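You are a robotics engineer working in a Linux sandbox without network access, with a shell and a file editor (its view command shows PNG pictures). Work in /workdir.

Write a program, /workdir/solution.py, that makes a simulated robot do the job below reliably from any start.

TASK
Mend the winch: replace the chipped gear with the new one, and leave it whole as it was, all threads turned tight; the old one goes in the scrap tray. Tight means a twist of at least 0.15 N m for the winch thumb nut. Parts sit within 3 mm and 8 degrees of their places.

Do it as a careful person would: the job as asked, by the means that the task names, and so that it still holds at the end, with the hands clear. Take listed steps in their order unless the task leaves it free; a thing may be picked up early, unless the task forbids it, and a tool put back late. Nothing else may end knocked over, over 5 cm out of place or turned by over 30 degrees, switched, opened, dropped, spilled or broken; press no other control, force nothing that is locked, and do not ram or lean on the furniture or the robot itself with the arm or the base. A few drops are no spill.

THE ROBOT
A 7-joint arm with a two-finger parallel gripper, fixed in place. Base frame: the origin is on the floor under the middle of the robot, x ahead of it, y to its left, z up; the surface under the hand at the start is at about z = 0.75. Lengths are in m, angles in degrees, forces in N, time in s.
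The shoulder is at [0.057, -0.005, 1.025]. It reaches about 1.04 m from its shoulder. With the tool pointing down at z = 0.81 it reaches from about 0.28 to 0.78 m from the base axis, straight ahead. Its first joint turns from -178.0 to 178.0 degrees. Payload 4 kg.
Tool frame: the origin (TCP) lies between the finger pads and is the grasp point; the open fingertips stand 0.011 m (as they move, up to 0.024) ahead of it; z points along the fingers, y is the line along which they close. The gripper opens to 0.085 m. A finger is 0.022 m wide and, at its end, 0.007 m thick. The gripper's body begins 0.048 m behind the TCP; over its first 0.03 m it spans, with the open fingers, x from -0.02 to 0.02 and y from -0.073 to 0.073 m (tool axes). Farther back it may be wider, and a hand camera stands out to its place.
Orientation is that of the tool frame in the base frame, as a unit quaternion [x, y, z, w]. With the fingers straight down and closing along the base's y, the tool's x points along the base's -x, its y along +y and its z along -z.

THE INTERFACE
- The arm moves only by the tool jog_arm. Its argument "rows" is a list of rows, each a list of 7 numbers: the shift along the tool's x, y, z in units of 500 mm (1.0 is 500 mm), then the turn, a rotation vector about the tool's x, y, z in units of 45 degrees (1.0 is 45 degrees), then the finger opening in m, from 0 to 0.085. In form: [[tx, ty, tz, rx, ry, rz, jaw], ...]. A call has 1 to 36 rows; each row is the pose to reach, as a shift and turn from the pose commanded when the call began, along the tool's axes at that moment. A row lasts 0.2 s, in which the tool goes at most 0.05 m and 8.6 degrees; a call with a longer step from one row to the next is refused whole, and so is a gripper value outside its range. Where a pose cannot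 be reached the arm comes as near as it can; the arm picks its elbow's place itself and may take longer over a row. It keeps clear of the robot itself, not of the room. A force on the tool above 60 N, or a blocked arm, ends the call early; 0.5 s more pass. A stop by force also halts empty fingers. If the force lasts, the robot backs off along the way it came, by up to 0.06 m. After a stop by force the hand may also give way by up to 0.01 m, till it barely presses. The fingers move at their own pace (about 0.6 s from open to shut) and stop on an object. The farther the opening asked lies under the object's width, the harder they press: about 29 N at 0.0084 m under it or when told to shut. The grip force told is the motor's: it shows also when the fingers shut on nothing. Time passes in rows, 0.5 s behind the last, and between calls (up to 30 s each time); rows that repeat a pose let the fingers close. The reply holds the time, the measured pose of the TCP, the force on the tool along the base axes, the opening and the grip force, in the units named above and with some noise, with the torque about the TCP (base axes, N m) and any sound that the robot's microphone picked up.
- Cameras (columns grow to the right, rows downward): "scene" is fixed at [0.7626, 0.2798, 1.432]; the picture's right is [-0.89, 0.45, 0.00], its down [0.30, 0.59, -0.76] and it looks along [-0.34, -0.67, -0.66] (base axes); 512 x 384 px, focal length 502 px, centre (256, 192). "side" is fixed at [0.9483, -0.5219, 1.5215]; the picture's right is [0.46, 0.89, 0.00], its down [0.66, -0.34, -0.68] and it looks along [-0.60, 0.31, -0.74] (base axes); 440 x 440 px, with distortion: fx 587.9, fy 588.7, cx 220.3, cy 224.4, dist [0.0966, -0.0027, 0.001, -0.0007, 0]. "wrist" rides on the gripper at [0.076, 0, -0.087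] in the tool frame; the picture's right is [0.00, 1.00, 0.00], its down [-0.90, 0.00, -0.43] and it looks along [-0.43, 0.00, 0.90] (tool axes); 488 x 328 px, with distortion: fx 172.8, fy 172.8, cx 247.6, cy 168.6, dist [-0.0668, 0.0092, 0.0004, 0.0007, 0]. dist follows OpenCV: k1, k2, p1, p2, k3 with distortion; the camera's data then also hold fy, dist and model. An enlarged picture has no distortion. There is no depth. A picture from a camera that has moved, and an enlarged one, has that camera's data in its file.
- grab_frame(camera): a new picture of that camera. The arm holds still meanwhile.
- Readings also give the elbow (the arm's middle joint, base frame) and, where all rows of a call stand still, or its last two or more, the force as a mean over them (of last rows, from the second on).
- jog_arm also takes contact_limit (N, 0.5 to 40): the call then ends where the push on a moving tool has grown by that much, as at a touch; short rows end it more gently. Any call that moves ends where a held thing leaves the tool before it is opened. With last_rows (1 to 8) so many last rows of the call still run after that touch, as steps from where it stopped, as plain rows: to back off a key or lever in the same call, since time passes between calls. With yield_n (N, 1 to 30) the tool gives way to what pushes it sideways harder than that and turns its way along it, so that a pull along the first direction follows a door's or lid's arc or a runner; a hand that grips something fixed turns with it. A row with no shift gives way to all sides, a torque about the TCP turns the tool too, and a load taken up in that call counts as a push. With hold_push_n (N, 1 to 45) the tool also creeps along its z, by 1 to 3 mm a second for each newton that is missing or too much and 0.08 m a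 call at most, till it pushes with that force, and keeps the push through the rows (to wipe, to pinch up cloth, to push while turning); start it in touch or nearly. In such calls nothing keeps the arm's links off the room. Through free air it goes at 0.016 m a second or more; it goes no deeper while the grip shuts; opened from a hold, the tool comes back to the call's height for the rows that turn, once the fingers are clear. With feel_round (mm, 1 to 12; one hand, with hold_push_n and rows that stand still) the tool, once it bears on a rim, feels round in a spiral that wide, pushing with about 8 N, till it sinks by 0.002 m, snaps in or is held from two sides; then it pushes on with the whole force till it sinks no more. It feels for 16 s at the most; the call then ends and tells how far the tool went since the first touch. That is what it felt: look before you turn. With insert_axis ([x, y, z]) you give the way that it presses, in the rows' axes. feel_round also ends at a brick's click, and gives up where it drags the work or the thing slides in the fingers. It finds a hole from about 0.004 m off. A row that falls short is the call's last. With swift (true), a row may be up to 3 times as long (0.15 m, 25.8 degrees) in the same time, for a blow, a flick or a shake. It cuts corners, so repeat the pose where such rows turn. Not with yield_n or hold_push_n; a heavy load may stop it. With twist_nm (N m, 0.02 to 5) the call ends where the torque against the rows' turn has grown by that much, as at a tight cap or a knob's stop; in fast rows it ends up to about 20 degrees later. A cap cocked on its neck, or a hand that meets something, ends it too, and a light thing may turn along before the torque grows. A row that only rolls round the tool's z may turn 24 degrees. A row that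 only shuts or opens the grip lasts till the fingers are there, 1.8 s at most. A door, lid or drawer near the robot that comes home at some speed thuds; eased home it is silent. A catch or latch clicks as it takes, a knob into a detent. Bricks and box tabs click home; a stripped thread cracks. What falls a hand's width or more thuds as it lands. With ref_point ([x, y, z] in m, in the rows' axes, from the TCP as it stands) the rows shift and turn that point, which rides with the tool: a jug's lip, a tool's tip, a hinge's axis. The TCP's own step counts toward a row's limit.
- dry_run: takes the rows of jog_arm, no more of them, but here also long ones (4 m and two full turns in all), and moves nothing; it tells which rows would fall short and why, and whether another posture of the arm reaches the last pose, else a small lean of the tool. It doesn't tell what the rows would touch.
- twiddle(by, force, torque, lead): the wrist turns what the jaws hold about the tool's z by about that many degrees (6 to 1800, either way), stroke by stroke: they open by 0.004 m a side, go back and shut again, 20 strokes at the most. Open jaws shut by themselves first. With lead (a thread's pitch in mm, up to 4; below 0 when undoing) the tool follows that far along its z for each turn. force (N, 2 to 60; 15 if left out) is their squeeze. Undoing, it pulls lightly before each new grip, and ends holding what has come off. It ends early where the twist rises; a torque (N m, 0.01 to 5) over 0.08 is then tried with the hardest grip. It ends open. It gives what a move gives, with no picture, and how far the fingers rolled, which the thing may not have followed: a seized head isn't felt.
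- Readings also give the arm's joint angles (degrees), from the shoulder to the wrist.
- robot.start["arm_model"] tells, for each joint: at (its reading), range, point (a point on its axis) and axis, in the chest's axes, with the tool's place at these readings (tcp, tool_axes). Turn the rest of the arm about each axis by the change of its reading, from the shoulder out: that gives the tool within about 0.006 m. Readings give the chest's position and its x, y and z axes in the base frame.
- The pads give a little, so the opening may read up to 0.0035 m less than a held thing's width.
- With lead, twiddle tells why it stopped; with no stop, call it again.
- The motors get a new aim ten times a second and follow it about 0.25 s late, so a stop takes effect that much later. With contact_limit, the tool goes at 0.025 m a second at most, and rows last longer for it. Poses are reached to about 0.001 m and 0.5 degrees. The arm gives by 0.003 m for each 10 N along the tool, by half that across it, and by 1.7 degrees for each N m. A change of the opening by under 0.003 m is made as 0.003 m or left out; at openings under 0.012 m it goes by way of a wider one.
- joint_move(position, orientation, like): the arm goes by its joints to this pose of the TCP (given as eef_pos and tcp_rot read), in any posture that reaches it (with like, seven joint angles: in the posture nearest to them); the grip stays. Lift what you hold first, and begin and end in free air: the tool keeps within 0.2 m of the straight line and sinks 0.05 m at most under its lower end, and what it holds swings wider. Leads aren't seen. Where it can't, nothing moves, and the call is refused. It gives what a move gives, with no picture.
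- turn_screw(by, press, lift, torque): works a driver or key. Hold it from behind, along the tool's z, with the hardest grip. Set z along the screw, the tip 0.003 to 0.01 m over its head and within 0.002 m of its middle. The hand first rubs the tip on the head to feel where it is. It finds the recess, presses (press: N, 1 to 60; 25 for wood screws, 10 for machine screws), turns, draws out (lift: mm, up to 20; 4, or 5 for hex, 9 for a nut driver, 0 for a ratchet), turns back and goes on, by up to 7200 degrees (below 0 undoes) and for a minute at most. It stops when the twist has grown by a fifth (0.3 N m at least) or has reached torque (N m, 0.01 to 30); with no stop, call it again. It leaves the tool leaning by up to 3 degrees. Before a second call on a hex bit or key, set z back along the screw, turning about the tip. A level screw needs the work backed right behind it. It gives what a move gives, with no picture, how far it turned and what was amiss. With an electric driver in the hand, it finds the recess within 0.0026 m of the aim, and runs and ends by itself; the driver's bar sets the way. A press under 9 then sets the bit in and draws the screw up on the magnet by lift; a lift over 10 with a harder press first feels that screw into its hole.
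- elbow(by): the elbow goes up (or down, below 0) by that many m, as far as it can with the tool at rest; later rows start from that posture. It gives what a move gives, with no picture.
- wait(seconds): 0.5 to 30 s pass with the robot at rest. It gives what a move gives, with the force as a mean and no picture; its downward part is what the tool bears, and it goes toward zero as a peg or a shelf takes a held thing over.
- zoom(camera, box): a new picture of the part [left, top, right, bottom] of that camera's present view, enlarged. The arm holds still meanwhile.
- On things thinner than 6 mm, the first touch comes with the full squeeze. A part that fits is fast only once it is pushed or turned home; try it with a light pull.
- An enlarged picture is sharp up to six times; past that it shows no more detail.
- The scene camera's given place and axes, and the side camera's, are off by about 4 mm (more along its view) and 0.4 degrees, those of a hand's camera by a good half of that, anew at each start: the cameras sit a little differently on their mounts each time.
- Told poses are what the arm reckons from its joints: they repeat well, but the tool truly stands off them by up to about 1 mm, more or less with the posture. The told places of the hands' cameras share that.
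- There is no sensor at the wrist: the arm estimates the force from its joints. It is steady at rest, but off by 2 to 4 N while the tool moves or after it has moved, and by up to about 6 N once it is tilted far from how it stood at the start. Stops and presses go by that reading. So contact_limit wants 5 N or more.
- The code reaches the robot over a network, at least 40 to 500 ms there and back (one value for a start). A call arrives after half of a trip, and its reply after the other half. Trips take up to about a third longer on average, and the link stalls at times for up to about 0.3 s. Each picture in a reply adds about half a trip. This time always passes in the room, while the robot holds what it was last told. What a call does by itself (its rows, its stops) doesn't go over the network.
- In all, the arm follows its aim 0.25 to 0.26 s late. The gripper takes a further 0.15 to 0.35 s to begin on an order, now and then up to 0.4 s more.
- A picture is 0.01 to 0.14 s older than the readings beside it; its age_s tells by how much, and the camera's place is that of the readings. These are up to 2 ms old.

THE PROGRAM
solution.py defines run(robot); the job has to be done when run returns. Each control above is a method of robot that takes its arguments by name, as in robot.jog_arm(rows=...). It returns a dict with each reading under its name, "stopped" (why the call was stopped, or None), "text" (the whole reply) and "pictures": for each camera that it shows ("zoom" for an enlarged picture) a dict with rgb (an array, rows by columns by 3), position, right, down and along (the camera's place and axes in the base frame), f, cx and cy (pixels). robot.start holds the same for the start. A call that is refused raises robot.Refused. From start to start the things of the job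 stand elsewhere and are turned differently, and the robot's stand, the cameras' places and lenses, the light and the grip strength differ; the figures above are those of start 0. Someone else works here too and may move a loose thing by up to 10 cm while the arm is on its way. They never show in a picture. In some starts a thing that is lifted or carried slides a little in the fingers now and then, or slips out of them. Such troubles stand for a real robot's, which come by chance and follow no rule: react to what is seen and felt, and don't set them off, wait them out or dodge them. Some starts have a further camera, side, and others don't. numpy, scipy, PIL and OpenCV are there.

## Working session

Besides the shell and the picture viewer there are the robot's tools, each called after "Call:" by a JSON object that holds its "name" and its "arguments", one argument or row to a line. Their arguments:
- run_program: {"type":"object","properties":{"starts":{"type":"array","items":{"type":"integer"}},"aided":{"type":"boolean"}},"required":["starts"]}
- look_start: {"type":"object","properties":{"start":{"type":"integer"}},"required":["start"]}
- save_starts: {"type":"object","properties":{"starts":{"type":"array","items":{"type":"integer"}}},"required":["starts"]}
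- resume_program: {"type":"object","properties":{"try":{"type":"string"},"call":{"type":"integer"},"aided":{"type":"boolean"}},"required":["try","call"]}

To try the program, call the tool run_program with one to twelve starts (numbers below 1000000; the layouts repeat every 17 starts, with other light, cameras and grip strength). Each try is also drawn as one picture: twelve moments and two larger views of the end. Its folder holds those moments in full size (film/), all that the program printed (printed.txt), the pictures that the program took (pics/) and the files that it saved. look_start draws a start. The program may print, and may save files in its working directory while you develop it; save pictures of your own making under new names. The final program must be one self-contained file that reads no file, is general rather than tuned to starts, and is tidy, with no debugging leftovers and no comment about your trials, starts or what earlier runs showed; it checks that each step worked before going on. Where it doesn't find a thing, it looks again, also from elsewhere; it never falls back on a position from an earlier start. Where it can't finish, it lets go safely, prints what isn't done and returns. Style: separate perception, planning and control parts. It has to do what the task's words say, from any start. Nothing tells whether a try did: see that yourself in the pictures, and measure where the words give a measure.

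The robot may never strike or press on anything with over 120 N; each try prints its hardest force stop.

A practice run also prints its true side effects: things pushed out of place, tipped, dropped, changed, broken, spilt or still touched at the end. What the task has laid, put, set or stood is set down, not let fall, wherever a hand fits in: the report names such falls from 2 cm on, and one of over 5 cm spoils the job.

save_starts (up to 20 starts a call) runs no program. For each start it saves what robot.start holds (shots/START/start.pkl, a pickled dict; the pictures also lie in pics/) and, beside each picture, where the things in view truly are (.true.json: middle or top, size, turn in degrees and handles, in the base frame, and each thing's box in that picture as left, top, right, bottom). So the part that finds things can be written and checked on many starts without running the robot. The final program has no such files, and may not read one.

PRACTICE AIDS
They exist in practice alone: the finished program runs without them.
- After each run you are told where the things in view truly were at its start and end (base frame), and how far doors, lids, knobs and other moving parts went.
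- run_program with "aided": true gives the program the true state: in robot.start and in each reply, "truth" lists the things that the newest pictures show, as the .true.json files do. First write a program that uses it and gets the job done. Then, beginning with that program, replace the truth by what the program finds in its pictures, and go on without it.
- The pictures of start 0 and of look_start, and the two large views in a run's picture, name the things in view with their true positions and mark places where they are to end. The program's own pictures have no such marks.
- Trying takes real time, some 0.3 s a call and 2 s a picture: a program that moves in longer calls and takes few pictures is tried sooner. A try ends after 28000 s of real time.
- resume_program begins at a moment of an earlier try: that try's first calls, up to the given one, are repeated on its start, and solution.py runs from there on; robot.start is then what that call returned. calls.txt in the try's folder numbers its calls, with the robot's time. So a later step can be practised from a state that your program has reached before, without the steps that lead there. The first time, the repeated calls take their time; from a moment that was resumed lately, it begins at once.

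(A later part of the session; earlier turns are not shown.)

View /workdir/v/m.png

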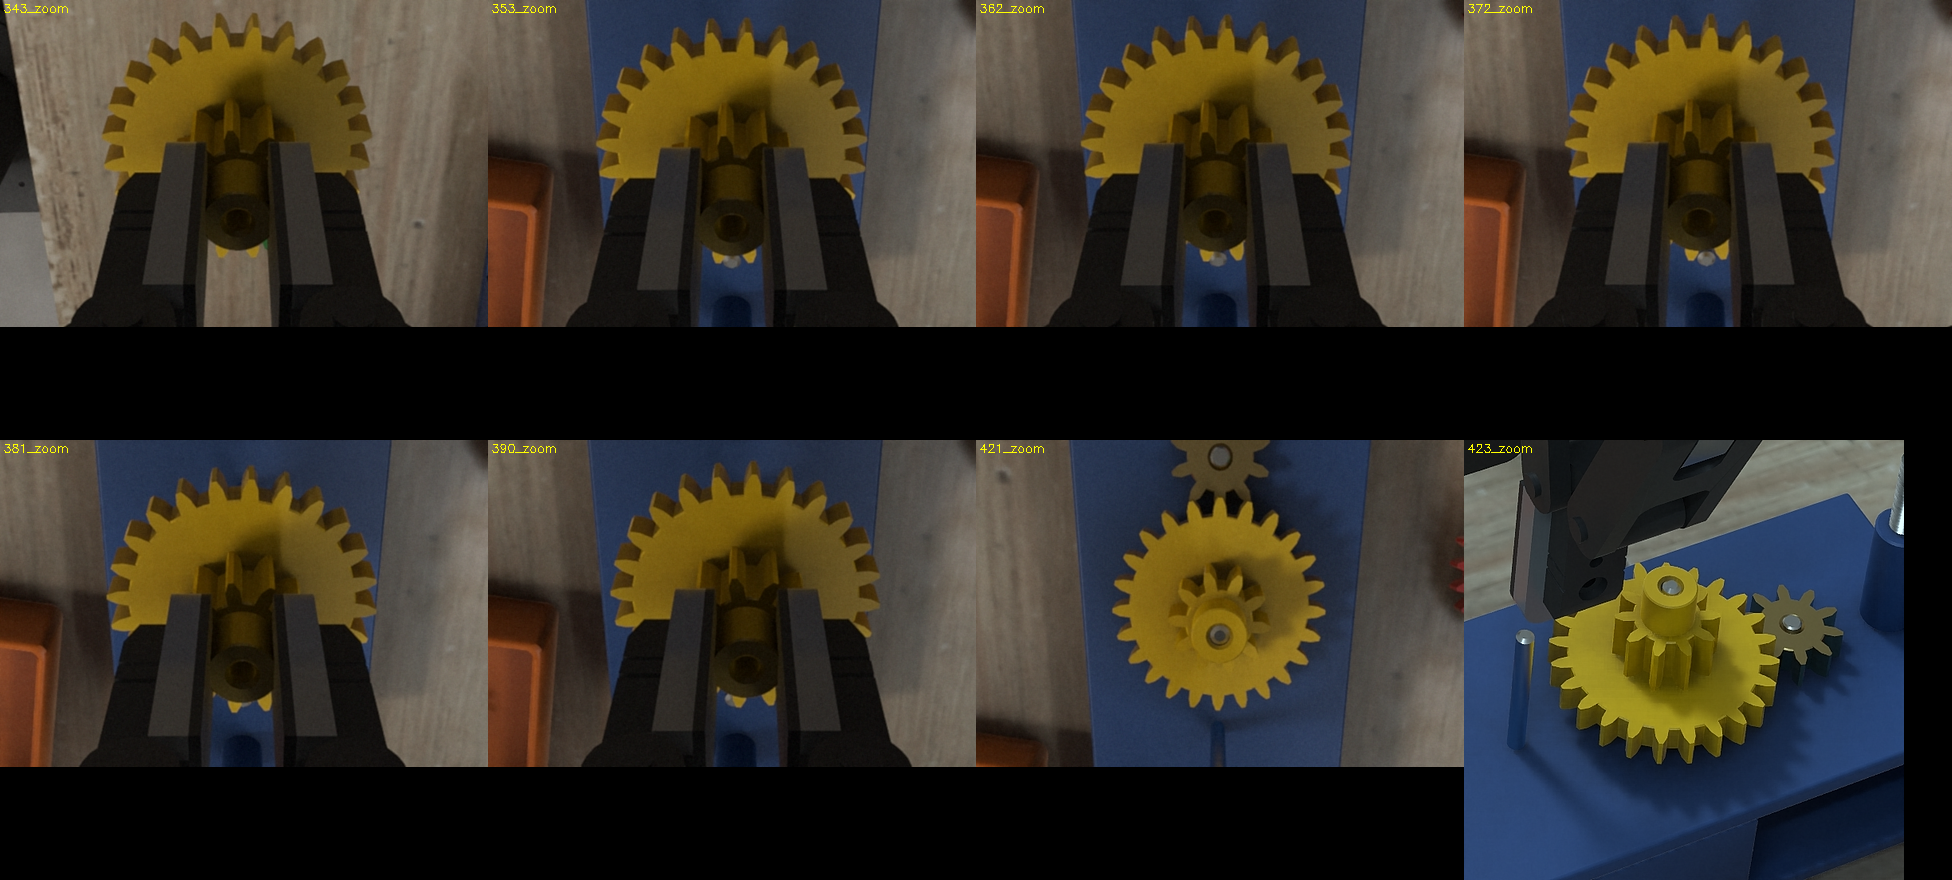

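Call:
{"name": "run_program", "arguments": {
  "starts": [7,14,6],
  "aided": true
}}

```text
start 7: the program ran to its end; ended at 14 s after 8 calls; force stops 0; side effects: none; picture: runs/015_start7/film.png
truly, at the start (base frame, m): new gear middle [0.168, -0.429, 0.764], turned -110.0 degrees; drum gear middle [0.168, -0.545, 0.8], turned -180.0 degrees; bridge bar middle [0.192, -0.545, 0.821], turned -180.0 degrees; winch thumb nut middle [0.264, -0.545, 0.833], turned -180.0 degrees; winch thumb nut middle [0.12, -0.545, 0.833], turned -180.0 degrees; chipped gear middle [0.204, -0.545, 0.8], turned -180.0 degrees; scrap tray top [0.001, -0.53, 0.754], turned -153.0 degrees; dynamo crank middle [0.287, -0.657, 0.818], turned to 0.0 degrees (shut 0.0, open 360.0); scrap tray middle [0.001, -0.53, 0.762], turned -153.0 degrees; hand dynamo middle [0.32, -0.66, 0.773], turned 175.0 degrees; propeller middle [0.171, -0.789, 0.81], turned -172.0 degrees
truly, at the end (base frame, m): new gear middle [0.168, -0.429, 0.764], turned -110.0 degrees; drum gear middle [0.168, -0.545, 0.8], turned -180.0 degrees; bridge bar middle [0.192, -0.545, 0.821], turned -180.0 degrees; winch thumb nut middle [0.264, -0.545, 0.833], turned -180.0 degrees; winch thumb nut middle [0.12, -0.545, 0.833], turned -180.0 degrees; chipped gear middle [0.204, -0.545, 0.8], turned -180.0 degrees; scrap tray top [0.001, -0.53, 0.754], turned -153.0 degrees; dynamo crank middle [0.287, -0.657, 0.818], turned to 0.0 degrees (shut 0.0, open 360.0); scrap tray middle [0.001, -0.53, 0.762], turned -153.0 degrees; hand dynamo middle [0.32, -0.66, 0.773], turned 175.0 degrees; propeller middle [0.171, -0.789, 0.81], turned -172.0 degrees; plywood board middle [0.57, -0.45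, 0.754], turned 166.0 degrees; fan switch middle [0.077, -0.813, 0.776], turned to -14.0 degrees (shut -14.0, open 14.0)
truly, parts that move: dynamo crank turns from 0 (shut) to 360 (open) degrees: 0 at the start, 0 to 0 on the way, 0 at the end; fan switch turns from -14 (shut) to 14 (open) degrees: -14 at the start, -14 to -14 on the way, -14 at the end
shut t 13.5 p [0.1998, -0.4202, 0.9501] h 43.0 F [0.3, -2.1, -0.6] Tz -0.11 o 0.0 g 34.7

start 14: the program ran to its end; ended at 12 s after 8 calls; force stops 0; side effects: none; picture: runs/015_start14/film.png
truly, at the start (base frame, m): new gear middle [0.345, -0.391, 0.764], turned 5.0 degrees; drum gear middle [0.168, -0.495, 0.8], turned 180.0 degrees; bridge bar middle [0.192, -0.495, 0.821], turned 180.0 degrees; winch thumb nut middle [0.264, -0.495, 0.833], turned 180.0 degrees; winch thumb nut middle [0.12, -0.495, 0.833], turned 180.0 degrees; chipped gear middle [0.204, -0.495, 0.8], turned 180.0 degrees; scrap tray top [0.051, -0.409, 0.754], turned -147.0 degrees; scrap tray middle [0.051, -0.409, 0.762], turned -147.0 degrees; dynamo crank middle [0.286, -0.607, 0.818], turned to 0.0 degrees (shut 0.0, open 360.0)
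truly, at the end (base frame, m): new gear middle [0.345, -0.391, 0.764], turned 5.0 degrees; drum gear middle [0.168, -0.495, 0.8], turned 180.0 degrees; bridge bar middle [0.192, -0.495, 0.821], turned 180.0 degrees; winch thumb nut middle [0.264, -0.495, 0.833], turned 180.0 degrees; winch thumb nut middle [0.12, -0.495, 0.833], turned 180.0 degrees; chipped gear middle [0.204, -0.495, 0.8], turned 180.0 degrees; scrap tray top [0.051, -0.409, 0.754], turned -147.0 degrees; scrap tray middle [0.051, -0.409, 0.762], turned -147.0 degrees; dynamo crank middle [0.286, -0.607, 0.818], turned to 0.0 degrees (shut 0.0, open 360.0); hand dynamo middle [0.32, -0.61, 0.773], turned 175.0 degrees; propeller middle [0.171, -0.739, 0.81], turned -172.0 degrees; fan switch middle [0.077, -0.763, 0.776], turned to -14.0 degrees (shut -14.0, open 14.0); fan second spring middle [0.112, -0.776, 0.768], slid to 0.0084 (shut 0.0, open 0.009); battery fan model middle [0.135, -0.785, 0.786], turned -172.0 degrees; plywood board middle [0.57, -0.4, 0.754], turned 166.0 degrees; propeller middle [0.29, -0.808, 0.812], turned 138.0 degrees
truly, parts that move: dynamo crank turns from 0 (shut) to 360 (open) degrees: 0 at the start, 0 to 0 on the way, 0 at the end; fan switch turns from -14 (shut) to 14 (open) degrees: -14 at the start, -14 to -14 on the way, -14 at the end; fan second spring slides from 0 (shut) to 9 (open) mm: 8.4 at the start, 8.4 to 8.4 on the way, 8.4 at the end
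shut t 11.6 p [0.1999, -0.42, 0.9499] h 47.8 F [0.1, -0.5, 0.9] Tz 0.09 o 0.0 g 24.1

start 6: the program ran to its end; ended at 9 s after 8 calls; force stops 0; side effects: none; picture: runs/015_start6/film.png
truly, at the start (base frame, m): new gear middle [0.31, -0.354, 0.764], turned 88.0 degrees; drum gear middle [0.268, -0.495, 0.8], turned -180.0 degrees; bridge bar middle [0.292, -0.495, 0.821], turned -180.0 degrees; winch thumb nut middle [0.364, -0.495, 0.833], turned -180.0 degrees; winch thumb nut middle [0.22, -0.495, 0.833], turned -180.0 degrees; chipped gear middle [0.304, -0.495, 0.8], turned -180.0 degrees; scrap tray top [0.096, -0.5, 0.754], turned -111.0 degrees; scrap tray middle [0.096, -0.5, 0.762], turned -111.0 degrees; dynamo crank middle [0.387, -0.607, 0.818], turned to 0.0 degrees (shut 0.0, open 360.0); propeller middle [0.271, -0.739, 0.81], turned -172.0 degrees; hand dynamo middle [0.42, -0.61, 0.773], turned 175.0 degrees; red motor lead middle [-0.009, -0.651, 0.751]; black motor lead middle [-0.015, -0.651, 0.751]; fan switch middle [0.177, -0.763, 0.776], turned to -14.0 degrees (shut -14.0, open 14.0)
truly, at the end (base frame, m): new gear middle [0.31, -0.354, 0.764], turned 88.0 degrees; drum gear middle [0.268, -0.495, 0.8], turned -180.0 degrees; bridge bar middle [0.292, -0.495, 0.821], turned -180.0 degrees; winch thumb nut middle [0.364, -0.495, 0.833], turned -180.0 degrees; winch thumb nut middle [0.22, -0.495, 0.833], turned -180.0 degrees; chipped gear middle [0.304, -0.495, 0.8], turned -180.0 degrees; scrap tray top [0.096, -0.5, 0.754], turned -111.0 degrees; scrap tray middle [0.096, -0.5, 0.762], turned -111.0 degrees; dynamo crank middle [0.387, -0.607, 0.818], turned to 0.0 degrees (shut 0.0, open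 360.0); hand dynamo middle [0.42, -0.61, 0.773], turned 175.0 degrees; propeller middle [0.271, -0.739, 0.81], turned -172.0 degrees; fan switch middle [0.177, -0.763, 0.776], turned to -14.0 degrees (shut -14.0, open 14.0); large pulley middle [-0.044, -0.665, 0.751], turned 167.0 degrees; round motor middle [-0.016, -0.696, 0.756], turned -180.0 degrees; drive belt middle [-0.044, -0.67, 0.751]; battery fan model middle [0.235, -0.785, 0.786], turned -172.0 degrees
truly, parts that move: dynamo crank turns from 0 (shut) to 360 (open) degrees: 0 at the start, 0 to 0 on the way, 0 at the end; fan switch turns from -14 (shut) to 14 (open) degrees: -14 at the start, -14 to -14 on the way, -14 at the end
shut t 8.5 p [0.2004, -0.4198, 0.9501] h -102.0 F [0.9, -0.6, -1.4] Tz 0.07 o 0.0 g 26.6
```

```bash
ls /workdir/runs
```

```text
002_start4
003_start4
004_start4
005_start4
006_start4
007_start4
008_start4
009_start4
010_start4
011_start4
012_start4
013_start4
014_start4
015_start14
015_start6
015_start7
```

```bash
cd /workdir; ls; ls dev runs; cat dev/lib1.py; cat dev/vis0.py
```

```text
dev
pics
runs
shots
solution.py
start0
v
dev:
V.pkl
fit.pkl
lib0.py
lib1.py
mont.py
t1.py
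t2.py
t3.py
vis0.py

runs:
002_start4
003_start4
004_start4
005_start4
006_start4
007_start4
008_start4
009_start4
010_start4
011_start4
012_start4
013_start4
014_start4
015_start14
015_start6
015_start7
import numpy as np, cv2, pickle
from scipy.spatial.transform import Rotation as Rot

def down(yaw):
    c,s=np.cos(np.radians(yaw)),np.sin(np.radians(yaw))
    return Rot.from_matrix(np.array([[c,s,0],[s,-c,0],[0,0,-1.]]))
def project(cam,P):
    P=np.atleast_2d(P)-cam['position']
    x=P@cam['right'];y=P@cam['down'];z=P@cam['along']
    x=x/z;y=y/z
    if cam.get('dist') is not None:
        k1,k2,p1,p2,k3=cam['dist'];r=x*x+y*y;g=1+k1*r+k2*r*r+k3*r**3
        x,y=x*g+2*p1*x*y+p2*(r+2*x*x),y*g+p1*(r+2*y*y)+2*p2*x*y
    return np.c_[cam['cx']+cam['f']*x,cam['cy']+cam.get('fy',cam['f'])*y]
def az(p): return np.degrees(np.arctan2(p[1],p[0]))
class Arm:
    def __init__(s,robot,jaw=None):
        s.r=robot; s.last=robot.start; s.jaw=s.last['opening'] if jaw is None else jaw
        s.jaw=min(s.jaw,0.085)
        s.h=az(s.last['eef_pos'])+s.last['joint angles'][6]
        s.sync(); s.shots=[]; s.wrist=None; s.cams={}
    def sync(s):
        s.p=np.array(s.last['eef_pos'],float); s.R=Rot.from_quat(s.last['tcp_rot'])
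        x=s.R.apply([1,0,0]); s.h+=(az(x)-s.h+180)%360-180
    def log(s,tag):
        l=s.last; R=Rot.from_quat(l['tcp_rot'])
        print(tag,'t',l['time'],'p',l['eef_pos'],'h %.1f'%az(R.apply([1,0,0])),'F',l['force'],'Tz',l['torque'][2],'o',l['opening'],'g',l['grasp_force'],(l['stopped'] or '')[:60], l.get('sound') or '')
    def path(s,pts,**kw):
        """pts: list of (p,h,jaw)"""
        while pts:
            ch,pts=pts[:36],pts[36:]
            rows=[]; prev=np.zeros(3)
            for p,h,j in ch:
                d=s.R.inv().apply(p-s.p)
                rv=np.degrees((s.R.inv()*down(h)).as_rotvec())
                want=-(h-s.h)
                if abs(want)>90:
                    rv=np.array([0,0,want])
                rows.append([float(v) for v in (*(d/0.5),*(rv/45),j)])
            s.last=s.r.jog_arm(rows=rows,**kw)
            s.jaw=ch[-1][2]
            if s.last['stopped']: s.sync(); return s.last
            s.p=np.array(ch[-1][0]); s.h=ch[-1][1]; s.R=s.R*Rot.from_rotvec(np.radians(np.array(rows[-1][3:6])*45))
        return s.last
    def move(s,p=None,h=None,jaw=None,step=0.04,turn=8,hold=0,**kw):
        p=s.p if p is None else np.array(p,float); h=s.h if h is None else h
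        j=s.jaw if jaw is None else jaw
        n=max(1,int(np.ceil(max(np.linalg.norm(p-s.p)/step,abs(h-s.h)/turn))))
        pts=[(s.p+(p-s.p)*k/n,s.h+(h-s.h)*k/n,j) for k in range(1,n+1)]
        return s.path(pts+[pts[-1]]*hold,**kw)
    def z(s,z,**kw): return s.move([s.p[0],s.p[1],z],**kw)
    def settle(s,p,n=3):
        p=np.array(p,float)
        for i in range(n):
            e=p-np.array(s.last['eef_pos'])
            if np.linalg.norm(e)<0.00025: break
            s.move(s.p+e,hold=1)
        s.log('settled %d'%i)
    def zoom(s,camn,P,half,tag=''):
        if camn=='wrist':
            if s.wrist is None:
                c=s.r.grab_frame(camera='wrist')['pictures']['wrist']; r=s.last; R=Rot.from_quat(r['tcp_rot']).inv()
                s.wrist=dict(c); s.wrist['position']=R.apply(c['position']-np.array(r['eef_pos']))
                for k in ('right','down','along'): s.wrist[k]=R.apply(c[k])
            cam=dict(s.wrist); R=Rot.from_quat(s.last['tcp_rot'])
            cam['position']=R.apply(cam['position'])+s.last['eef_pos']
            for k in ('right','down','along'): cam[k]=R.apply(cam[k])
        else:
            if camn not in s.cams: s.cams[camn]=s.r.grab_frame(camera=camn)['pictures'][camn]
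            cam=s.cams[camn]
        u=project(cam,P)[0]; H,W=cam['rgb'].shape[:2]
        hw=half; hh=half*H/W
        u[0]=np.clip(u[0],hw,W-hw);u[1]=np.clip(u[1],hh,H-hh)
        z=s.r.zoom(camera=camn,box=[float(u[0]-hw),float(u[1]-hh),float(u[0]+hw),float(u[1]+hh)])
        s.shots.append((tag,camn,z)); pickle.dump(s.shots,open('shots.pkl','wb'))
        return z['pictures']['zoom']
    def show(s,*names):
        r=s.r.grab_frame(camera='side')
        for t in r['truth']:
            if t['name'] in names and 'centre' in t: print('   truth',t['name'],t['centre'],t['yaw'],t['tilt'])
def truth(rep,name):
    return [t for t in rep['truth'] if t['name']==name and 'centre' in t]
def unscrew(a,n):
    A=az(n); h0,h1=A-150,A+150
    a.move([n[0],n[1],0.89],jaw=0.04); a.move(h=h0,turn=22)
    a.z(0.853,hold=1); a.settle([n[0],n[1],0.853])
    for i in range(12):
        a.move(jaw=0.015)
        a.move(h=h1,turn=22); a.z(a.p[2]+0.00083); a.log('turned'); print(a.last['joint angles'])
        if i>=6:
            z=a.p[2]; z0=a.last['eef_pos'][2]
            a.z(z+0.003,hold=2,step=0.0015); a.log('pull')
            if a.last['eef_pos'][2]-z0>0.0017: break
            a.z(z)
        a.move(jaw=0.038)
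        a.move(h=h0,turn=22)
    a.z(0.885,step=0.005)
def put(a,xy,z,h=None,jaw=0.045):
    a.move([xy[0],xy[1],a.p[2]],h); a.z(z+0.008); a.z(z-0.004,step=0.002,contact_limit=5); a.log('put')
    a.move(jaw=jaw); a.z(0.89)
import numpy as np, cv2
from scipy.spatial.transform import Rotation as Rot
from scipy.optimize import least_squares
MM=0.001
class Pose:
    def __init__(s,p=(0,0,0),R=None): s.p=np.array(p,float); s.R=np.eye(3) if R is None else np.array(R,float)
    @staticmethod
    def flat(p,yaw): return Pose(p,Rot.from_euler('z',yaw,degrees=True).as_matrix())
    def __mul__(s,o): return Pose(s.p+s.R@o.p,s.R@o.R)
    def inv(s): return Pose(-s.R.T@s.p,s.R.T)
    def __call__(s,P): return np.asarray(P)@s.R.T+s.p
    def nudged(s,d): return Pose(s.p+d[:3],Rot.from_rotvec(d[3:]).as_matrix()@s.R)
    @property
    def yaw(s): return np.degrees(np.arctan2(s.R[1,0]-s.R[0,1],s.R[0,0]+s.R[1,1]))
    @property
    def tilt(s): return np.degrees(np.arccos(np.clip(s.R[2,2],-1,1)))
class View:
    def __init__(s,pic,mount=None):
        s.rgb=pic['rgb']; s.f=pic['f']; s.fy=pic.get('fy',s.f); s.c=np.array([pic['cx'],pic['cy']])-0.5
        R=np.array([pic['right'],pic['down'],pic['along']]).T
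        s.told=Pose(pic['position'],Rot.from_matrix(R).as_matrix()); s.pose=s.told if mount is None else s.told*mount
        x=cv2.GaussianBlur(s.rgb.astype(np.float32),(0,0),0.8); l=x
        m=l.mean(2,keepdims=True); s.feat=np.ascontiguousarray(l-0.4*m)
    def project(s,P,pose=None):
        q=(pose or s.pose).inv()(P); return q[...,:2]/q[...,2:]*[s.f,s.fy]+s.c
    def ortho(s,P,half,res):
        g=np.arange(-half,half,res); X,Y=np.meshgrid(g+P[0],-g+P[1])
        uv=s.project(np.stack([X,Y,np.full_like(X,P[2])],-1)).astype(np.float32)
        return cv2.remap(s.rgb,uv[...,0],uv[...,1],cv2.INTER_CUBIC)
def circle(r,c=(0,0),n=72):
    a=np.arange(n)*2*np.pi/n; return np.c_[np.cos(a),np.sin(a)]*r+c
def rect(l,w,c=(0,0)): return np.array([[1,1],[-1,1],[-1,-1],[1,-1]])*[l/2,w/2]+c
def gear(n,prof):
    r,w=np.array(prof).T; a=np.arcsin(w/r); a=np.r_[-a,a[::-1]]; r=np.r_[r,r[::-1]]
    A=(np.arange(n)[:,None]*2*np.pi/n+a).ravel(); R=np.tile(r,n)
    return np.c_[R*np.cos(A),R*np.sin(A)]
def along(poly,n):
    d=np.roll(poly,-1,0)-poly; L=np.linalg.norm(d,axis=1); S=np.r_[0,np.cumsum(L)]
    t=(np.arange(n)+0.37)*S[-1]/n; i=np.searchsorted(S,t)-1
    T=d[i]/L[i,None]; return poly[i]+T*(t-S[i])[:,None],T
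class Model:
    """layers: (outline mm, z0, z1, n samples); marks: (outline,z,n)"""
    def __init__(s,layers,marks=()):
        P=[];T=[];G=[]; s.layers=layers
        k=0
        for o,z0,z1,n in layers:
            if n:
                p,t=along(o,n)
                for z in (z1,z0): P.append(np.c_[p,np.full(n,z)]);T.append(np.c_[t,np.zeros(n)]);G.append(np.full(n,k));k+=1
        for o,z,n in marks:
            p,t=along(o,n); P.append(np.c_[p,np.full(n,z)]);T.append(np.c_[t,np.zeros(n)]);G.append(np.full(n,k));k+=1
        s.P=np.vstack(P)*MM;s.T=np.vstack(T);s.G=np.concatenate(G); s.masks=None
    def hides(s,P,eye):
        if s.masks is None:
            s.masks=[]
            for o,z0,z1,n in s.layers:
                lo=o.min(0)-1; sz=((o.max(0)+1-lo)*5).astype(int); m=np.zeros(sz[::-1],np.uint8)
                cv2.fillPoly(m,[np.round((o-lo)*5*16).astype(np.int32)],1,shift=4); s.masks.append((lo,cv2.erode(m,np.ones((3,3)))))
        P=P/MM; d=eye/MM-P; hid=np.zeros(len(P),bool)
        for (o,z0,z1,n),(lo,m) in zip(s.layers,s.masks):
            ta=(z0+0.1-P[:,2])/d[:,2];tb=(z1-0.1-P[:,2])/d[:,2]
            t0=np.maximum(np.minimum(ta,tb),0);t1=np.maximum(ta,tb)
            t=t0[:,None]+(t1-t0)[:,None]*np.linspace(0,1,10)
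            q=np.round((P[:,None,:2]+t[...,None]*d[:,None,:2]-lo)*5).astype(int)
            hid|=(t1>0)&m[np.clip(q[...,1],0,m.shape[0]-1),np.clip(q[...,0],0,m.shape[1]-1)].any(1)
        return hid
def match(view,model,pose,reach,cam=None,extra=None):
    cam=cam or view.pose
    vis=~model.hides(model.P,pose.inv()(cam.p))
    P=pose(model.P); u=view.project(P,cam); t=view.project(P+model.T@pose.R.T*1e-4,cam)-u
    H,W=view.rgb.shape[:2]
    vis&=(u[:,0]>3)&(u[:,0]<W-4)&(u[:,1]>3)&(u[:,1]<H-4)
    if extra is not None: vis&=~extra(P,cam.p)
    i=np.flatnonzero(vis); u=u[i]; t=t[i]/np.linalg.norm(t[i],axis=1,keepdims=True); n=np.c_[t[:,1],-t[:,0]]
    k=np.arange(-reach-1,reach+1.01,0.5); S=(u[:,None]+k[:,None]*n[:,None]).astype(np.float32)
    prof=cv2.remap(view.feat,S[...,0],S[...,1],cv2.INTER_CUBIC,borderMode=cv2.BORDER_REPLICATE)
    g=np.linalg.norm(prof[:,2:]-prof[:,:-2],axis=2)/(prof.mean((1,2))[:,None]/0.6+20); k=k[1:-1]
    peak=(g[:,1:-1]>=g[:,:-2])&(g[:,1:-1]>g[:,2:])
    sc=np.where(peak,np.minimum(g[:,1:-1],0.25)*np.exp(-0.5*(k[1:-1]/(0.7*reach))**2),0)
    j=sc.argmax(1)+1; r=np.arange(len(j)); a,b,c=g[r,j-1],g[r,j],g[r,j+1]
    off=k[j]+0.25*(a-c)/np.minimum(a-2*b+c,-1e-6)
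    w=np.where(sc.max(1)>0,np.clip((b-0.02)/0.08,0,1),0); off=np.where(w>0,off,0)
    return i,u+off[:,None]*n,n,w,off
def draw(view,model,pose,cam=None,z=2,extra=None):
    i,q,n,w,off=match(view,model,pose,3,cam,extra)
    im=cv2.resize(view.rgb,None,fx=z,fy=z,interpolation=cv2.INTER_CUBIC)[...,::-1].copy()
    u=view.project(pose(model.P[i]),cam)
    for p,ww,o in zip(u,w,off): cv2.circle(im,tuple(np.round(((p+0.5)*z-0.5)*16).astype(int)),12,(255,255,0) if ww>0.3 and abs(o)<1 else (255,0,255),-1,shift=4,lineType=cv2.LINE_AA)
    return im
```

```bash
cd /workdir; cat dev/t2.py; cat dev/t3.py; cat dev/mont.py; cat solution.py | tail -60; ls runs/015*/ runs/015*/pics
```

```text
import sys; sys.path.insert(0,'dev')
from vis0 import *; import pickle
np.set_printoptions(precision=2,suppress=True,linewidth=150)
V=pickle.load(open('dev/V.pkl','rb'))
D=dict(bl=168,bw=72,bz=36,pz=45,px=46,pph=0,sz=73,sr=1.3,sx1=12,sx2=-24,stz=90,str=2.0,root=2.5,tip=1.6,w0=1.45,w1=1.2,w2=0.5,pw0=1.35,
  yz1=7,yz2=19,yz3=29,yr=6,ycs=2.9,yph=0,dz0=11,dz1=18,dz2=27,dz3=29,dr=12,dcs=2.9,nr=12.8,nz0=4,nz1=14,ncs=3.6,barl=168,barw=20,barz=10,h1=3.3,h2=2.4)
def tg(n,D,ph=0):
    o=gear(n,[(n-D['root'],D['w0'] if n>12 else D['pw0']),(n,D['w1']),(n+D['tip'],D['w2'])]); c,s=np.cos(np.radians(ph)),np.sin(np.radians(ph)); return o@np.array([[c,s],[-s,c]])
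def mk(tag,D):
    if tag=='winch':
        L=[(rect(D['bl'],D['bw']),0,D['bz'],0),(tg(10,D,D['pph'])+[D['px'],0],36,D['pz'],0)]
        for x in (-72,72): L+=[(circle(6,(x,0)),35,66,0),(circle(3,(x,0)),66,D['stz']-1,0)]
        M=[(rect(D['bl'],D['bw']),D['bz'],240),(tg(10,D,D['pph'])+[D['px'],0],D['pz'],100)]
        for x in (D['sx1'],D['sx2']): M+=[(circle(D['sr'],(x,0)),D['sz'],16)]
        for x in (-72,72): M+=[(circle(D['str'],(x,0)),D['stz'],16)]
        return Model(L,M)
    if tag=='new': return Model([(tg(24,D,7.5),0,D['yz1'],300),(tg(10,D,D['yph']),D['yz1'],D['yz2'],120),(circle(D['yr']),D['yz2'],D['yz3'],50)],[(circle(D['ycs']),D['yz3'],30)])
    if tag=='drum': return Model([(circle(6),0,D['dz0'],0),(tg(26,D),D['dz0'],D['dz1'],300),(circle(11),D['dz1'],D['dz2'],0),(circle(D['dr']),D['dz2'],D['dz3'],70)],[(circle(D['dcs']),D['dz3'],30)])
    if tag=='nut': return Model([(circle(6),0,D['nz0'],0),(circle(D['nr']),D['nz0'],D['nz1'],90)],[(circle(D['ncs']),D['nz1'],30)])
    if tag=='bar': return Model([(rect(D['barl'],D['barw']),0,D['barz'],200)],[(circle(r,(x,0)),D['barz'],24) for x,r in ((72,D['h1']),(-72,D['h1']),(12,D['h2']),(-24,D['h2']))])
V=[v for v in V if v[0]!='tray']
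P0={'winch':Pose.flat([0.242,-0.495,0.75],0),'new':Pose.flat([0.384,-0.369,0.75],148),'drum':Pose.flat([0.2593,-0.5905,0.75],90),'nut':Pose.flat([0.29,-0.385,0.75],0),'bar':Pose.flat([0.159,-0.61,0.75],0)}
tags=list(P0); mount=Pose(); per=np.zeros((len(V),3))
free=[]
for it,reach in enumerate([8,8,8,8,6,6,4,4,3,3,2,2,2,2]):
    if it==0: free=['bz','pz','sz','stz','dz0','dz1']
    if it==6: free=[k for k in D if k not in('yz3','dz3','nz1','barz','dz2')]
    M={t:mk(t,D) for t in tags}
    obs=[match(v,M[t],P0[t].nudged(np.r_[per[k],0,0,0]),reach,v.told*mount) for k,(t,v) in enumerate(V)]
    def unpack(x):
        m=mount.nudged(x[:6]); P={t:P0[t].nudged(x[6+6*k:12+6*k]*(1 if t=='drum' else np.array([1,1,1,0,0,1]))) for k,t in enumerate(tags)}
        o=6+6*len(tags); pv=per+x[o:o+3*len(V)].reshape(-1,3); o+=3*len(V)
        D2=dict(D); 
        for k,n in enumerate(free): D2[n]+=x[o+k]*1000
        return m,P,pv,D2
    cache={}
    def res(x):
        m,P,pv,D2=unpack(x); key=tuple(D2.values())
        if key not in cache: cache[key]={t:mk(t,D2) for t in tags}
        M2=cache[key]; out=[]
        for k,((t,v),(i,q,n,w,off)) in enumerate(zip(V,obs)):
            u=v.project(P[t](M2[t].P[i])+pv[k],v.told*m); out.append(((u-q)*n).sum(1)*w/(1+(off/(0.4*reach))**2))
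        out.append(pv.ravel()/0.0003*2); out.append([(P[t].p[2]-0.75)*1e5 for t in tags]); out.append(x*1)
        return np.concatenate(out)
    x=np.zeros(6+6*len(tags)+3*len(V)+len(free)); r0=res(x)
    J=np.array([(res(x+np.eye(len(x))[k]*1e-6)-r0)/1e-6 for k in range(len(x))]).T
    x=np.linalg.lstsq(J,-r0,rcond=None)[0]
    mount,P0,per,D=unpack(x)
print('mount',mount.p*1000,np.degrees(Rot.from_matrix(mount.R).as_rotvec()))
for t in tags: print(t,P0[t].p*1000,round(P0[t].yaw,2),round(P0[t].tilt,2))
print({k:round(float(v),2) for k,v in D.items()})
print((per*1000).T)
pickle.dump((mount,P0,D),open('dev/fit.pkl','wb'))
M={t:mk(t,D) for t in tags}
ims=[draw(V[k][1],M[V[k][0]],P0[V[k][0]].nudged(np.r_[per[k],0,0,0]),V[k][1].told*mount) for k in (12,13,14,15)]
cv2.imwrite('v/m.png',np.vstack([np.hstack([i[:650] for i in ims[:2]]),np.hstack([i[:650] for i in ims[2:]])]))
import pickle,json,glob,sys,numpy as np,cv2
sys.path.insert(0,'dev')
from lib0 import project
import collections
st=collections.defaultdict(list)
for s in range(17):
    d=pickle.load(open(f'shots/{s}/start.pkl','rb'))
    T={}
    for f in glob.glob(f'shots/{s}/pics/*.true.json'):
        for t in json.load(open(f))['things']:
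            if 'centre' in t: T[t['name']]=t
    for cam,p in d['pictures'].items():
        seen={t['name'] for t in json.load(open(f'shots/{s}/pics/000_{cam}.true.json'))['things']}
        b=np.array(T['bridge bar']['centre']); y=np.radians(T['bridge bar']['yaw']); ax=np.array([np.cos(y),np.sin(y),0]); ay=np.array([-ax[1],ax[0],0])
        pts={'bar':b+ax*0.04+[0,0,0.005],'base':b+ax*0.06+ay*0.027-[0,0,0.035],'nut':b+ax*0.08+[0,0,0.019],'gear':np.array(T['new gear']['centre'])+[0,0,0.003],'table':b+ay*0.1+ax*0.04-[0,0,0.071]}
        if 'scrap tray' in seen: pts['tray']=np.array(T['scrap tray']['centre'])
        if 'bridge bar' not in seen: continue
        if 'new gear' not in seen: del pts['gear']
        hsv=cv2.cvtColor(cv2.blur(p['rgb'],(2,2)).astype(np.float32)/255,cv2.COLOR_RGB2HSV)
        for k,P in pts.items():
            u=project(p,P)[0].astype(int)
            if 0<=u[0]<hsv.shape[1] and 0<=u[1]<hsv.shape[0]: st[k,cam].append(hsv[u[1],u[0]])
np.set_printoptions(precision=2,suppress=True,linewidth=200)
for k,v in sorted(st.items()):
    v=np.array(v); print(k,len(v),'H',np.percentile(v[:,0],[0,15,50,85,100]).round(),'S',np.percentile(v[:,1],[0,15,50,85,100]),'V',np.percentile(v[:,2],[0,50,100]))
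ims=[pickle.load(open(f'shots/{s}/start.pkl','rb'))['pictures']['wrist']['rgb'] for s in range(1,17)]
print([i.shape for i in ims][:17], [pickle.load(open(f'shots/{s}/start.pkl','rb'))['pictures']['wrist']['f'] for s in range(1,17)])
ims=[cv2.resize(i,(400,270),interpolation=cv2.INTER_AREA) for i in ims]
cv2.imwrite('v/m.png',np.vstack([np.hstack(ims[k:k+4]) for k in range(0,16,4)])[...,::-1])
import sys,cv2,numpy as np
out=sys.argv[1]; cols=int(sys.argv[2]); fs=sys.argv[3:]
ims=[cv2.imread(f) for f in fs]
H=max(i.shape[0] for i in ims);W=max(i.shape[1] for i in ims)
T=[]
for f,i in zip(fs,ims):
    t=np.zeros((H,W,3),np.uint8);t[:i.shape[0],:i.shape[1]]=i
    cv2.putText(t,f.split('/')[-1][:-4],(3,12),0,0.4,(0,255,255),1);T.append(t)
while len(T)%cols:T.append(np.zeros((H,W,3),np.uint8))
cv2.imwrite(out,np.vstack([np.hstack(T[k:k+cols]) for k in range(0,len(T),cols)]))
        pts=[(s.p+(p-s.p)*k/n,s.h+(h-s.h)*k/n,j) for k in range(1,n+1)]
        return s.path(pts+[pts[-1]]*hold,**kw)
    def z(s,z,**kw): return s.move([s.p[0],s.p[1],z],**kw)
    def settle(s,p,n=3):
        p=np.array(p,float)
        for i in range(n):
            e=p-np.array(s.last['eef_pos'])
            if np.linalg.norm(e)<0.00025: break
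            s.move(s.p+e,hold=1)
        s.log('settled %d'%i)
    def zoom(s,camn,P,half,tag=''):
        if camn=='wrist':
            if s.wrist is None:
                c=s.r.grab_frame(camera='wrist')['pictures']['wrist']; r=s.last; R=Rot.from_quat(r['tcp_rot']).inv()
                s.wrist=dict(c); s.wrist['position']=R.apply(c['position']-np.array(r['eef_pos']))
                for k in ('right','down','along'): s.wrist[k]=R.apply(c[k])
            cam=dict(s.wrist); R=Rot.from_quat(s.last['tcp_rot'])
            cam['position']=R.apply(cam['position'])+s.last['eef_pos']
            for k in ('right','down','along'): cam[k]=R.apply(cam[k])
        else:
            if camn not in s.cams: s.cams[camn]=s.r.grab_frame(camera=camn)['pictures'][camn]
            cam=s.cams[camn]
        u=project(cam,P)[0]; H,W=cam['rgb'].shape[:2]
        hw=half; hh=half*H/W
        u[0]=np.clip(u[0],hw,W-hw);u[1]=np.clip(u[1],hh,H-hh)
        z=s.r.zoom(camera=camn,box=[float(u[0]-hw),float(u[1]-hh),float(u[0]+hw),float(u[1]+hh)])
        s.shots.append((tag,camn,z)); pickle.dump(s.shots,open('shots.pkl','wb'))
        return z['pictures']['zoom']
    def show(s,*names):
        r=s.r.grab_frame(camera='side')
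        for t in r['truth']:
            if t['name'] in names and 'centre' in t: print('   truth',t['name'],t['centre'],t['yaw'],t['tilt'])
def truth(rep,name):
    return [t for t in rep['truth'] if t['name']==name and 'centre' in t]
def unscrew(a,n):
    A=az(n); h0,h1=A-150,A+150
    a.move([n[0],n[1],0.89],jaw=0.04); a.move(h=h0,turn=22)
    a.z(0.853,hold=1); a.settle([n[0],n[1],0.853])
    for i in range(12):
        a.move(jaw=0.015)
        a.move(h=h1,turn=22); a.z(a.p[2]+0.00083); a.log('turned'); print(a.last['joint angles'])
        if i>=6:
            z=a.p[2]; z0=a.last['eef_pos'][2]
            a.z(z+0.003,hold=2,step=0.0015); a.log('pull')
            if a.last['eef_pos'][2]-z0>0.0017: break
            a.z(z)
        a.move(jaw=0.038)
        a.move(h=h0,turn=22)
    a.z(0.885,step=0.005)
def put(a,xy,z,h=None,jaw=0.045):
    a.move([xy[0],xy[1],a.p[2]],h); a.z(z+0.008); a.z(z-0.004,step=0.002,contact_limit=5); a.log('put')
    a.move(jaw=jaw); a.z(0.89)
def run(robot):
    a=Arm(robot)
    s=robot.start['pictures']['scene']
    p=np.array([0.2,-0.42,0.95]); d=p-s['position']; h=az(d)
    while h>az(p)+100: h-=360
    for k,(hh,j) in enumerate(((h+90,0.085),(h+180,0.085),(h+180,0.03))):
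        a.move(p,hh,jaw=j,hold=2); a.zoom('scene',p+[0,0,0.06],130); a.shots[-1]+=(a.last,)
    a.move(jaw=0); a.log('shut')
runs/015_start14/:
calls.txt
film
film.png
pics
printed.txt
shots.pkl
solution.py

runs/015_start14/pics:
000_scene.json
000_scene.png
000_side.json
000_side.png
000_wrist.json
000_wrist.png
002_scene.json
002_scene.png
003_zoom.json
003_zoom.png
005_zoom.json
005_zoom.png
008_zoom.json
008_zoom.png

runs/015_start6/:
calls.txt
film
film.png
pics
printed.txt
shots.pkl
solution.py

runs/015_start6/pics:
000_scene.json
000_scene.png
000_side.json
000_side.png
000_wrist.json
000_wrist.png
002_scene.json
002_scene.png
003_zoom.json
003_zoom.png
005_zoom.json
005_zoom.png
008_zoom.json
008_zoom.png

runs/015_start7/:
calls.txt
film
film.png
pics
printed.txt
shots.pkl
solution.py

runs/015_start7/pics:
000_scene.json
000_scene.png
000_side.json
000_side.png
000_wrist.json
000_wrist.png
002_scene.json
002_scene.png
003_zoom.json
003_zoom.png
005_zoom.json
005_zoom.png
008_zoom.json
008_zoom.png
```

```bash
cd /workdir; python3 dev/mont.py v/m1.png 3 runs/015_start{7,14,6}/pics/00{3,5,8}_zoom.png; sed -i "s/if 'scrap tray' in seen:/if 'scrap tray' in seen and 'scrap tray' in T:/" dev/t3.py; python3 dev/t3.py; cat shots/3/pics/000_scene.true.json | head -c 2500
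```

```text
('bar', 'scene') 17 H [  9.  79. 186. 202. 213.] S [0.01 0.04 0.08 0.12 0.28] V [0.46 0.8  0.91]
('bar', 'side') 17 H [ 40. 110. 192. 204. 206.] S [0.01 0.03 0.08 0.1  0.17] V [0.65 0.79 0.99]
('bar', 'wrist') 15 H [ 68. 123. 191. 206. 210.] S [0.01 0.04 0.06 0.11 0.15] V [0.14 0.79 0.89]
('base', 'scene') 17 H [ 37. 158. 219. 222. 359.] S [0.03 0.13 0.55 0.63 0.65] V [0.29 0.42 0.9 ]
('base', 'side') 17 H [  0. 207. 219. 220. 221.] S [0.01 0.17 0.6  0.64 0.7 ] V [0.31 0.4  1.  ]
('base', 'wrist') 15 H [124. 127. 137. 209. 216.] S [0.06 0.12 0.48 0.57 0.58] V [0.13 0.44 0.69]
('gear', 'scene') 17 H [38. 42. 45. 47. 49.] S [0.41 0.57 0.74 0.94 1.  ] V [0.25 0.5  0.85]
('gear', 'side') 17 H [44. 45. 47. 49. 51.] S [0.47 0.72 0.87 0.95 0.98] V [0.35 0.53 0.78]
('gear', 'wrist') 17 H [45. 46. 48. 49. 90.] S [0.02 0.75 0.81 0.95 0.99] V [0.33 0.58 0.75]
('nut', 'scene') 17 H [ 20.  51. 122. 131. 143.] S [0.03 0.18 0.41 0.5  0.55] V [0.29 0.5  0.67]
('nut', 'side') 17 H [ 99. 120. 130. 135. 150.] S [0.14 0.32 0.5  0.6  0.64] V [0.4  0.48 0.78]
('nut', 'wrist') 15 H [ 64. 111. 131. 137. 210.] S [0.12 0.16 0.46 0.54 0.58] V [0.13 0.51 0.76]
('table', 'scene') 16 H [ 34.  36.  44.  52. 108.] S [0.03 0.09 0.14 0.22 0.25] V [0.52 0.63 0.77]
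('table', 'side') 14 H [ 33.  38.  42.  92. 168.] S [0.02 0.04 0.16 0.2  0.24] V [0.47 0.59 0.91]
('table', 'wrist') 15 H [35. 38. 43. 49. 63.] S [0.06 0.12 0.16 0.2  0.25] V [0.42 0.58 0.76]
('tray', 'scene') 13 H [17. 21. 22. 24. 25.] S [0.41 0.57 0.73 0.79 0.86] V [0.57 0.78 0.9 ]
('tray', 'side') 13 H [17. 20. 24. 25. 25.] S [0.43 0.57 0.76 0.82 0.84] V [0.56 0.78 0.87]
('tray', 'wrist') 13 H [19. 22. 23. 24. 26.] S [0.46 0.64 0.76 0.81 0.84] V [0.47 0.8  0.89]
[(328, 488, 3), (328, 488, 3), (328, 488, 3), (328, 488, 3), (328, 488, 3), (328, 488, 3), (328, 488, 3), (328, 488, 3), (328, 488, 3), (328, 488, 3), (328, 488, 3), (328, 488, 3), (328, 488, 3), (328, 488, 3), (328, 488, 3), (328, 488, 3)] [172.8, 172.8, 172.8, 172.8, 172.8, 172.8, 172.8, 172.8, 172.8, 172.8, 172.8, 172.8, 172.8, 172.8, 172.8, 172.8]
{"time_s": 0.0, "things": [{"name": "new gear", "centre": [0.347, -0.443, 0.764], "size": [0.051, 0.051, 0.029], "yaw": -142.0, "tilt": 0, "foot_top_z": [0.75, 0.779], "box": [259, 193, 284, 214]}, {"name": "drum gear", "centre": [0.168, -0.545, 0.8], "size": [0.055, 0.055, 0.029], "yaw": -180.0, "tilt": 0, "foot_top_z": [0.786, 0.815], "box": [338, 233, 369, 258]}, {"name": "bridge bar", "centre": [0.192, -0.545, 0.821], "size": [0.168, 0.02, 0.01], "yaw": -180.0, "tilt": 0, "foot_top_z": [0.816, 0.826], "box": [329, 195, 375, 265]}, {"name": "winch thumb nut", "centre": [0.264, -0.545, 0.833], "size": [0.026, 0.026, 0.014], "yaw": -180.0, "tilt": 0, "foot_top_z": [0.826, 0.84], "box": [330, 186, 345, 200]}, {"name": "winch thumb nut", "centre": [0.12, -0.545, 0.833], "size": [0.026, 0.026, 0.014], "yaw": -180.0, "tilt": 0, "foot_top_z": [0.826, 0.84], "box": [359, 243, 376, 259]}, {"name": "chipped gear", "centre": [0.204, -0.545, 0.8], "size": [0.051, 0.051, 0.029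], "yaw": -180.0, "tilt": 0, "foot_top_z": [0.786, 0.815], "box": [332, 223, 347, 241]}, {"name": "scrap tray", "top": [0.066, -0.439, 0.754], "size": [0.08, 0.092], "yaw": -9.0}, {"name": "plywood board", "centre": [0.57, -0.45, 0.754], "size": [0.14, 0.09, 0.008], "yaw": 166.0, "tilt": 0, "foot_top_z": [0.75, 0.758], "box": [230, 122, 270, 160]}]}
```

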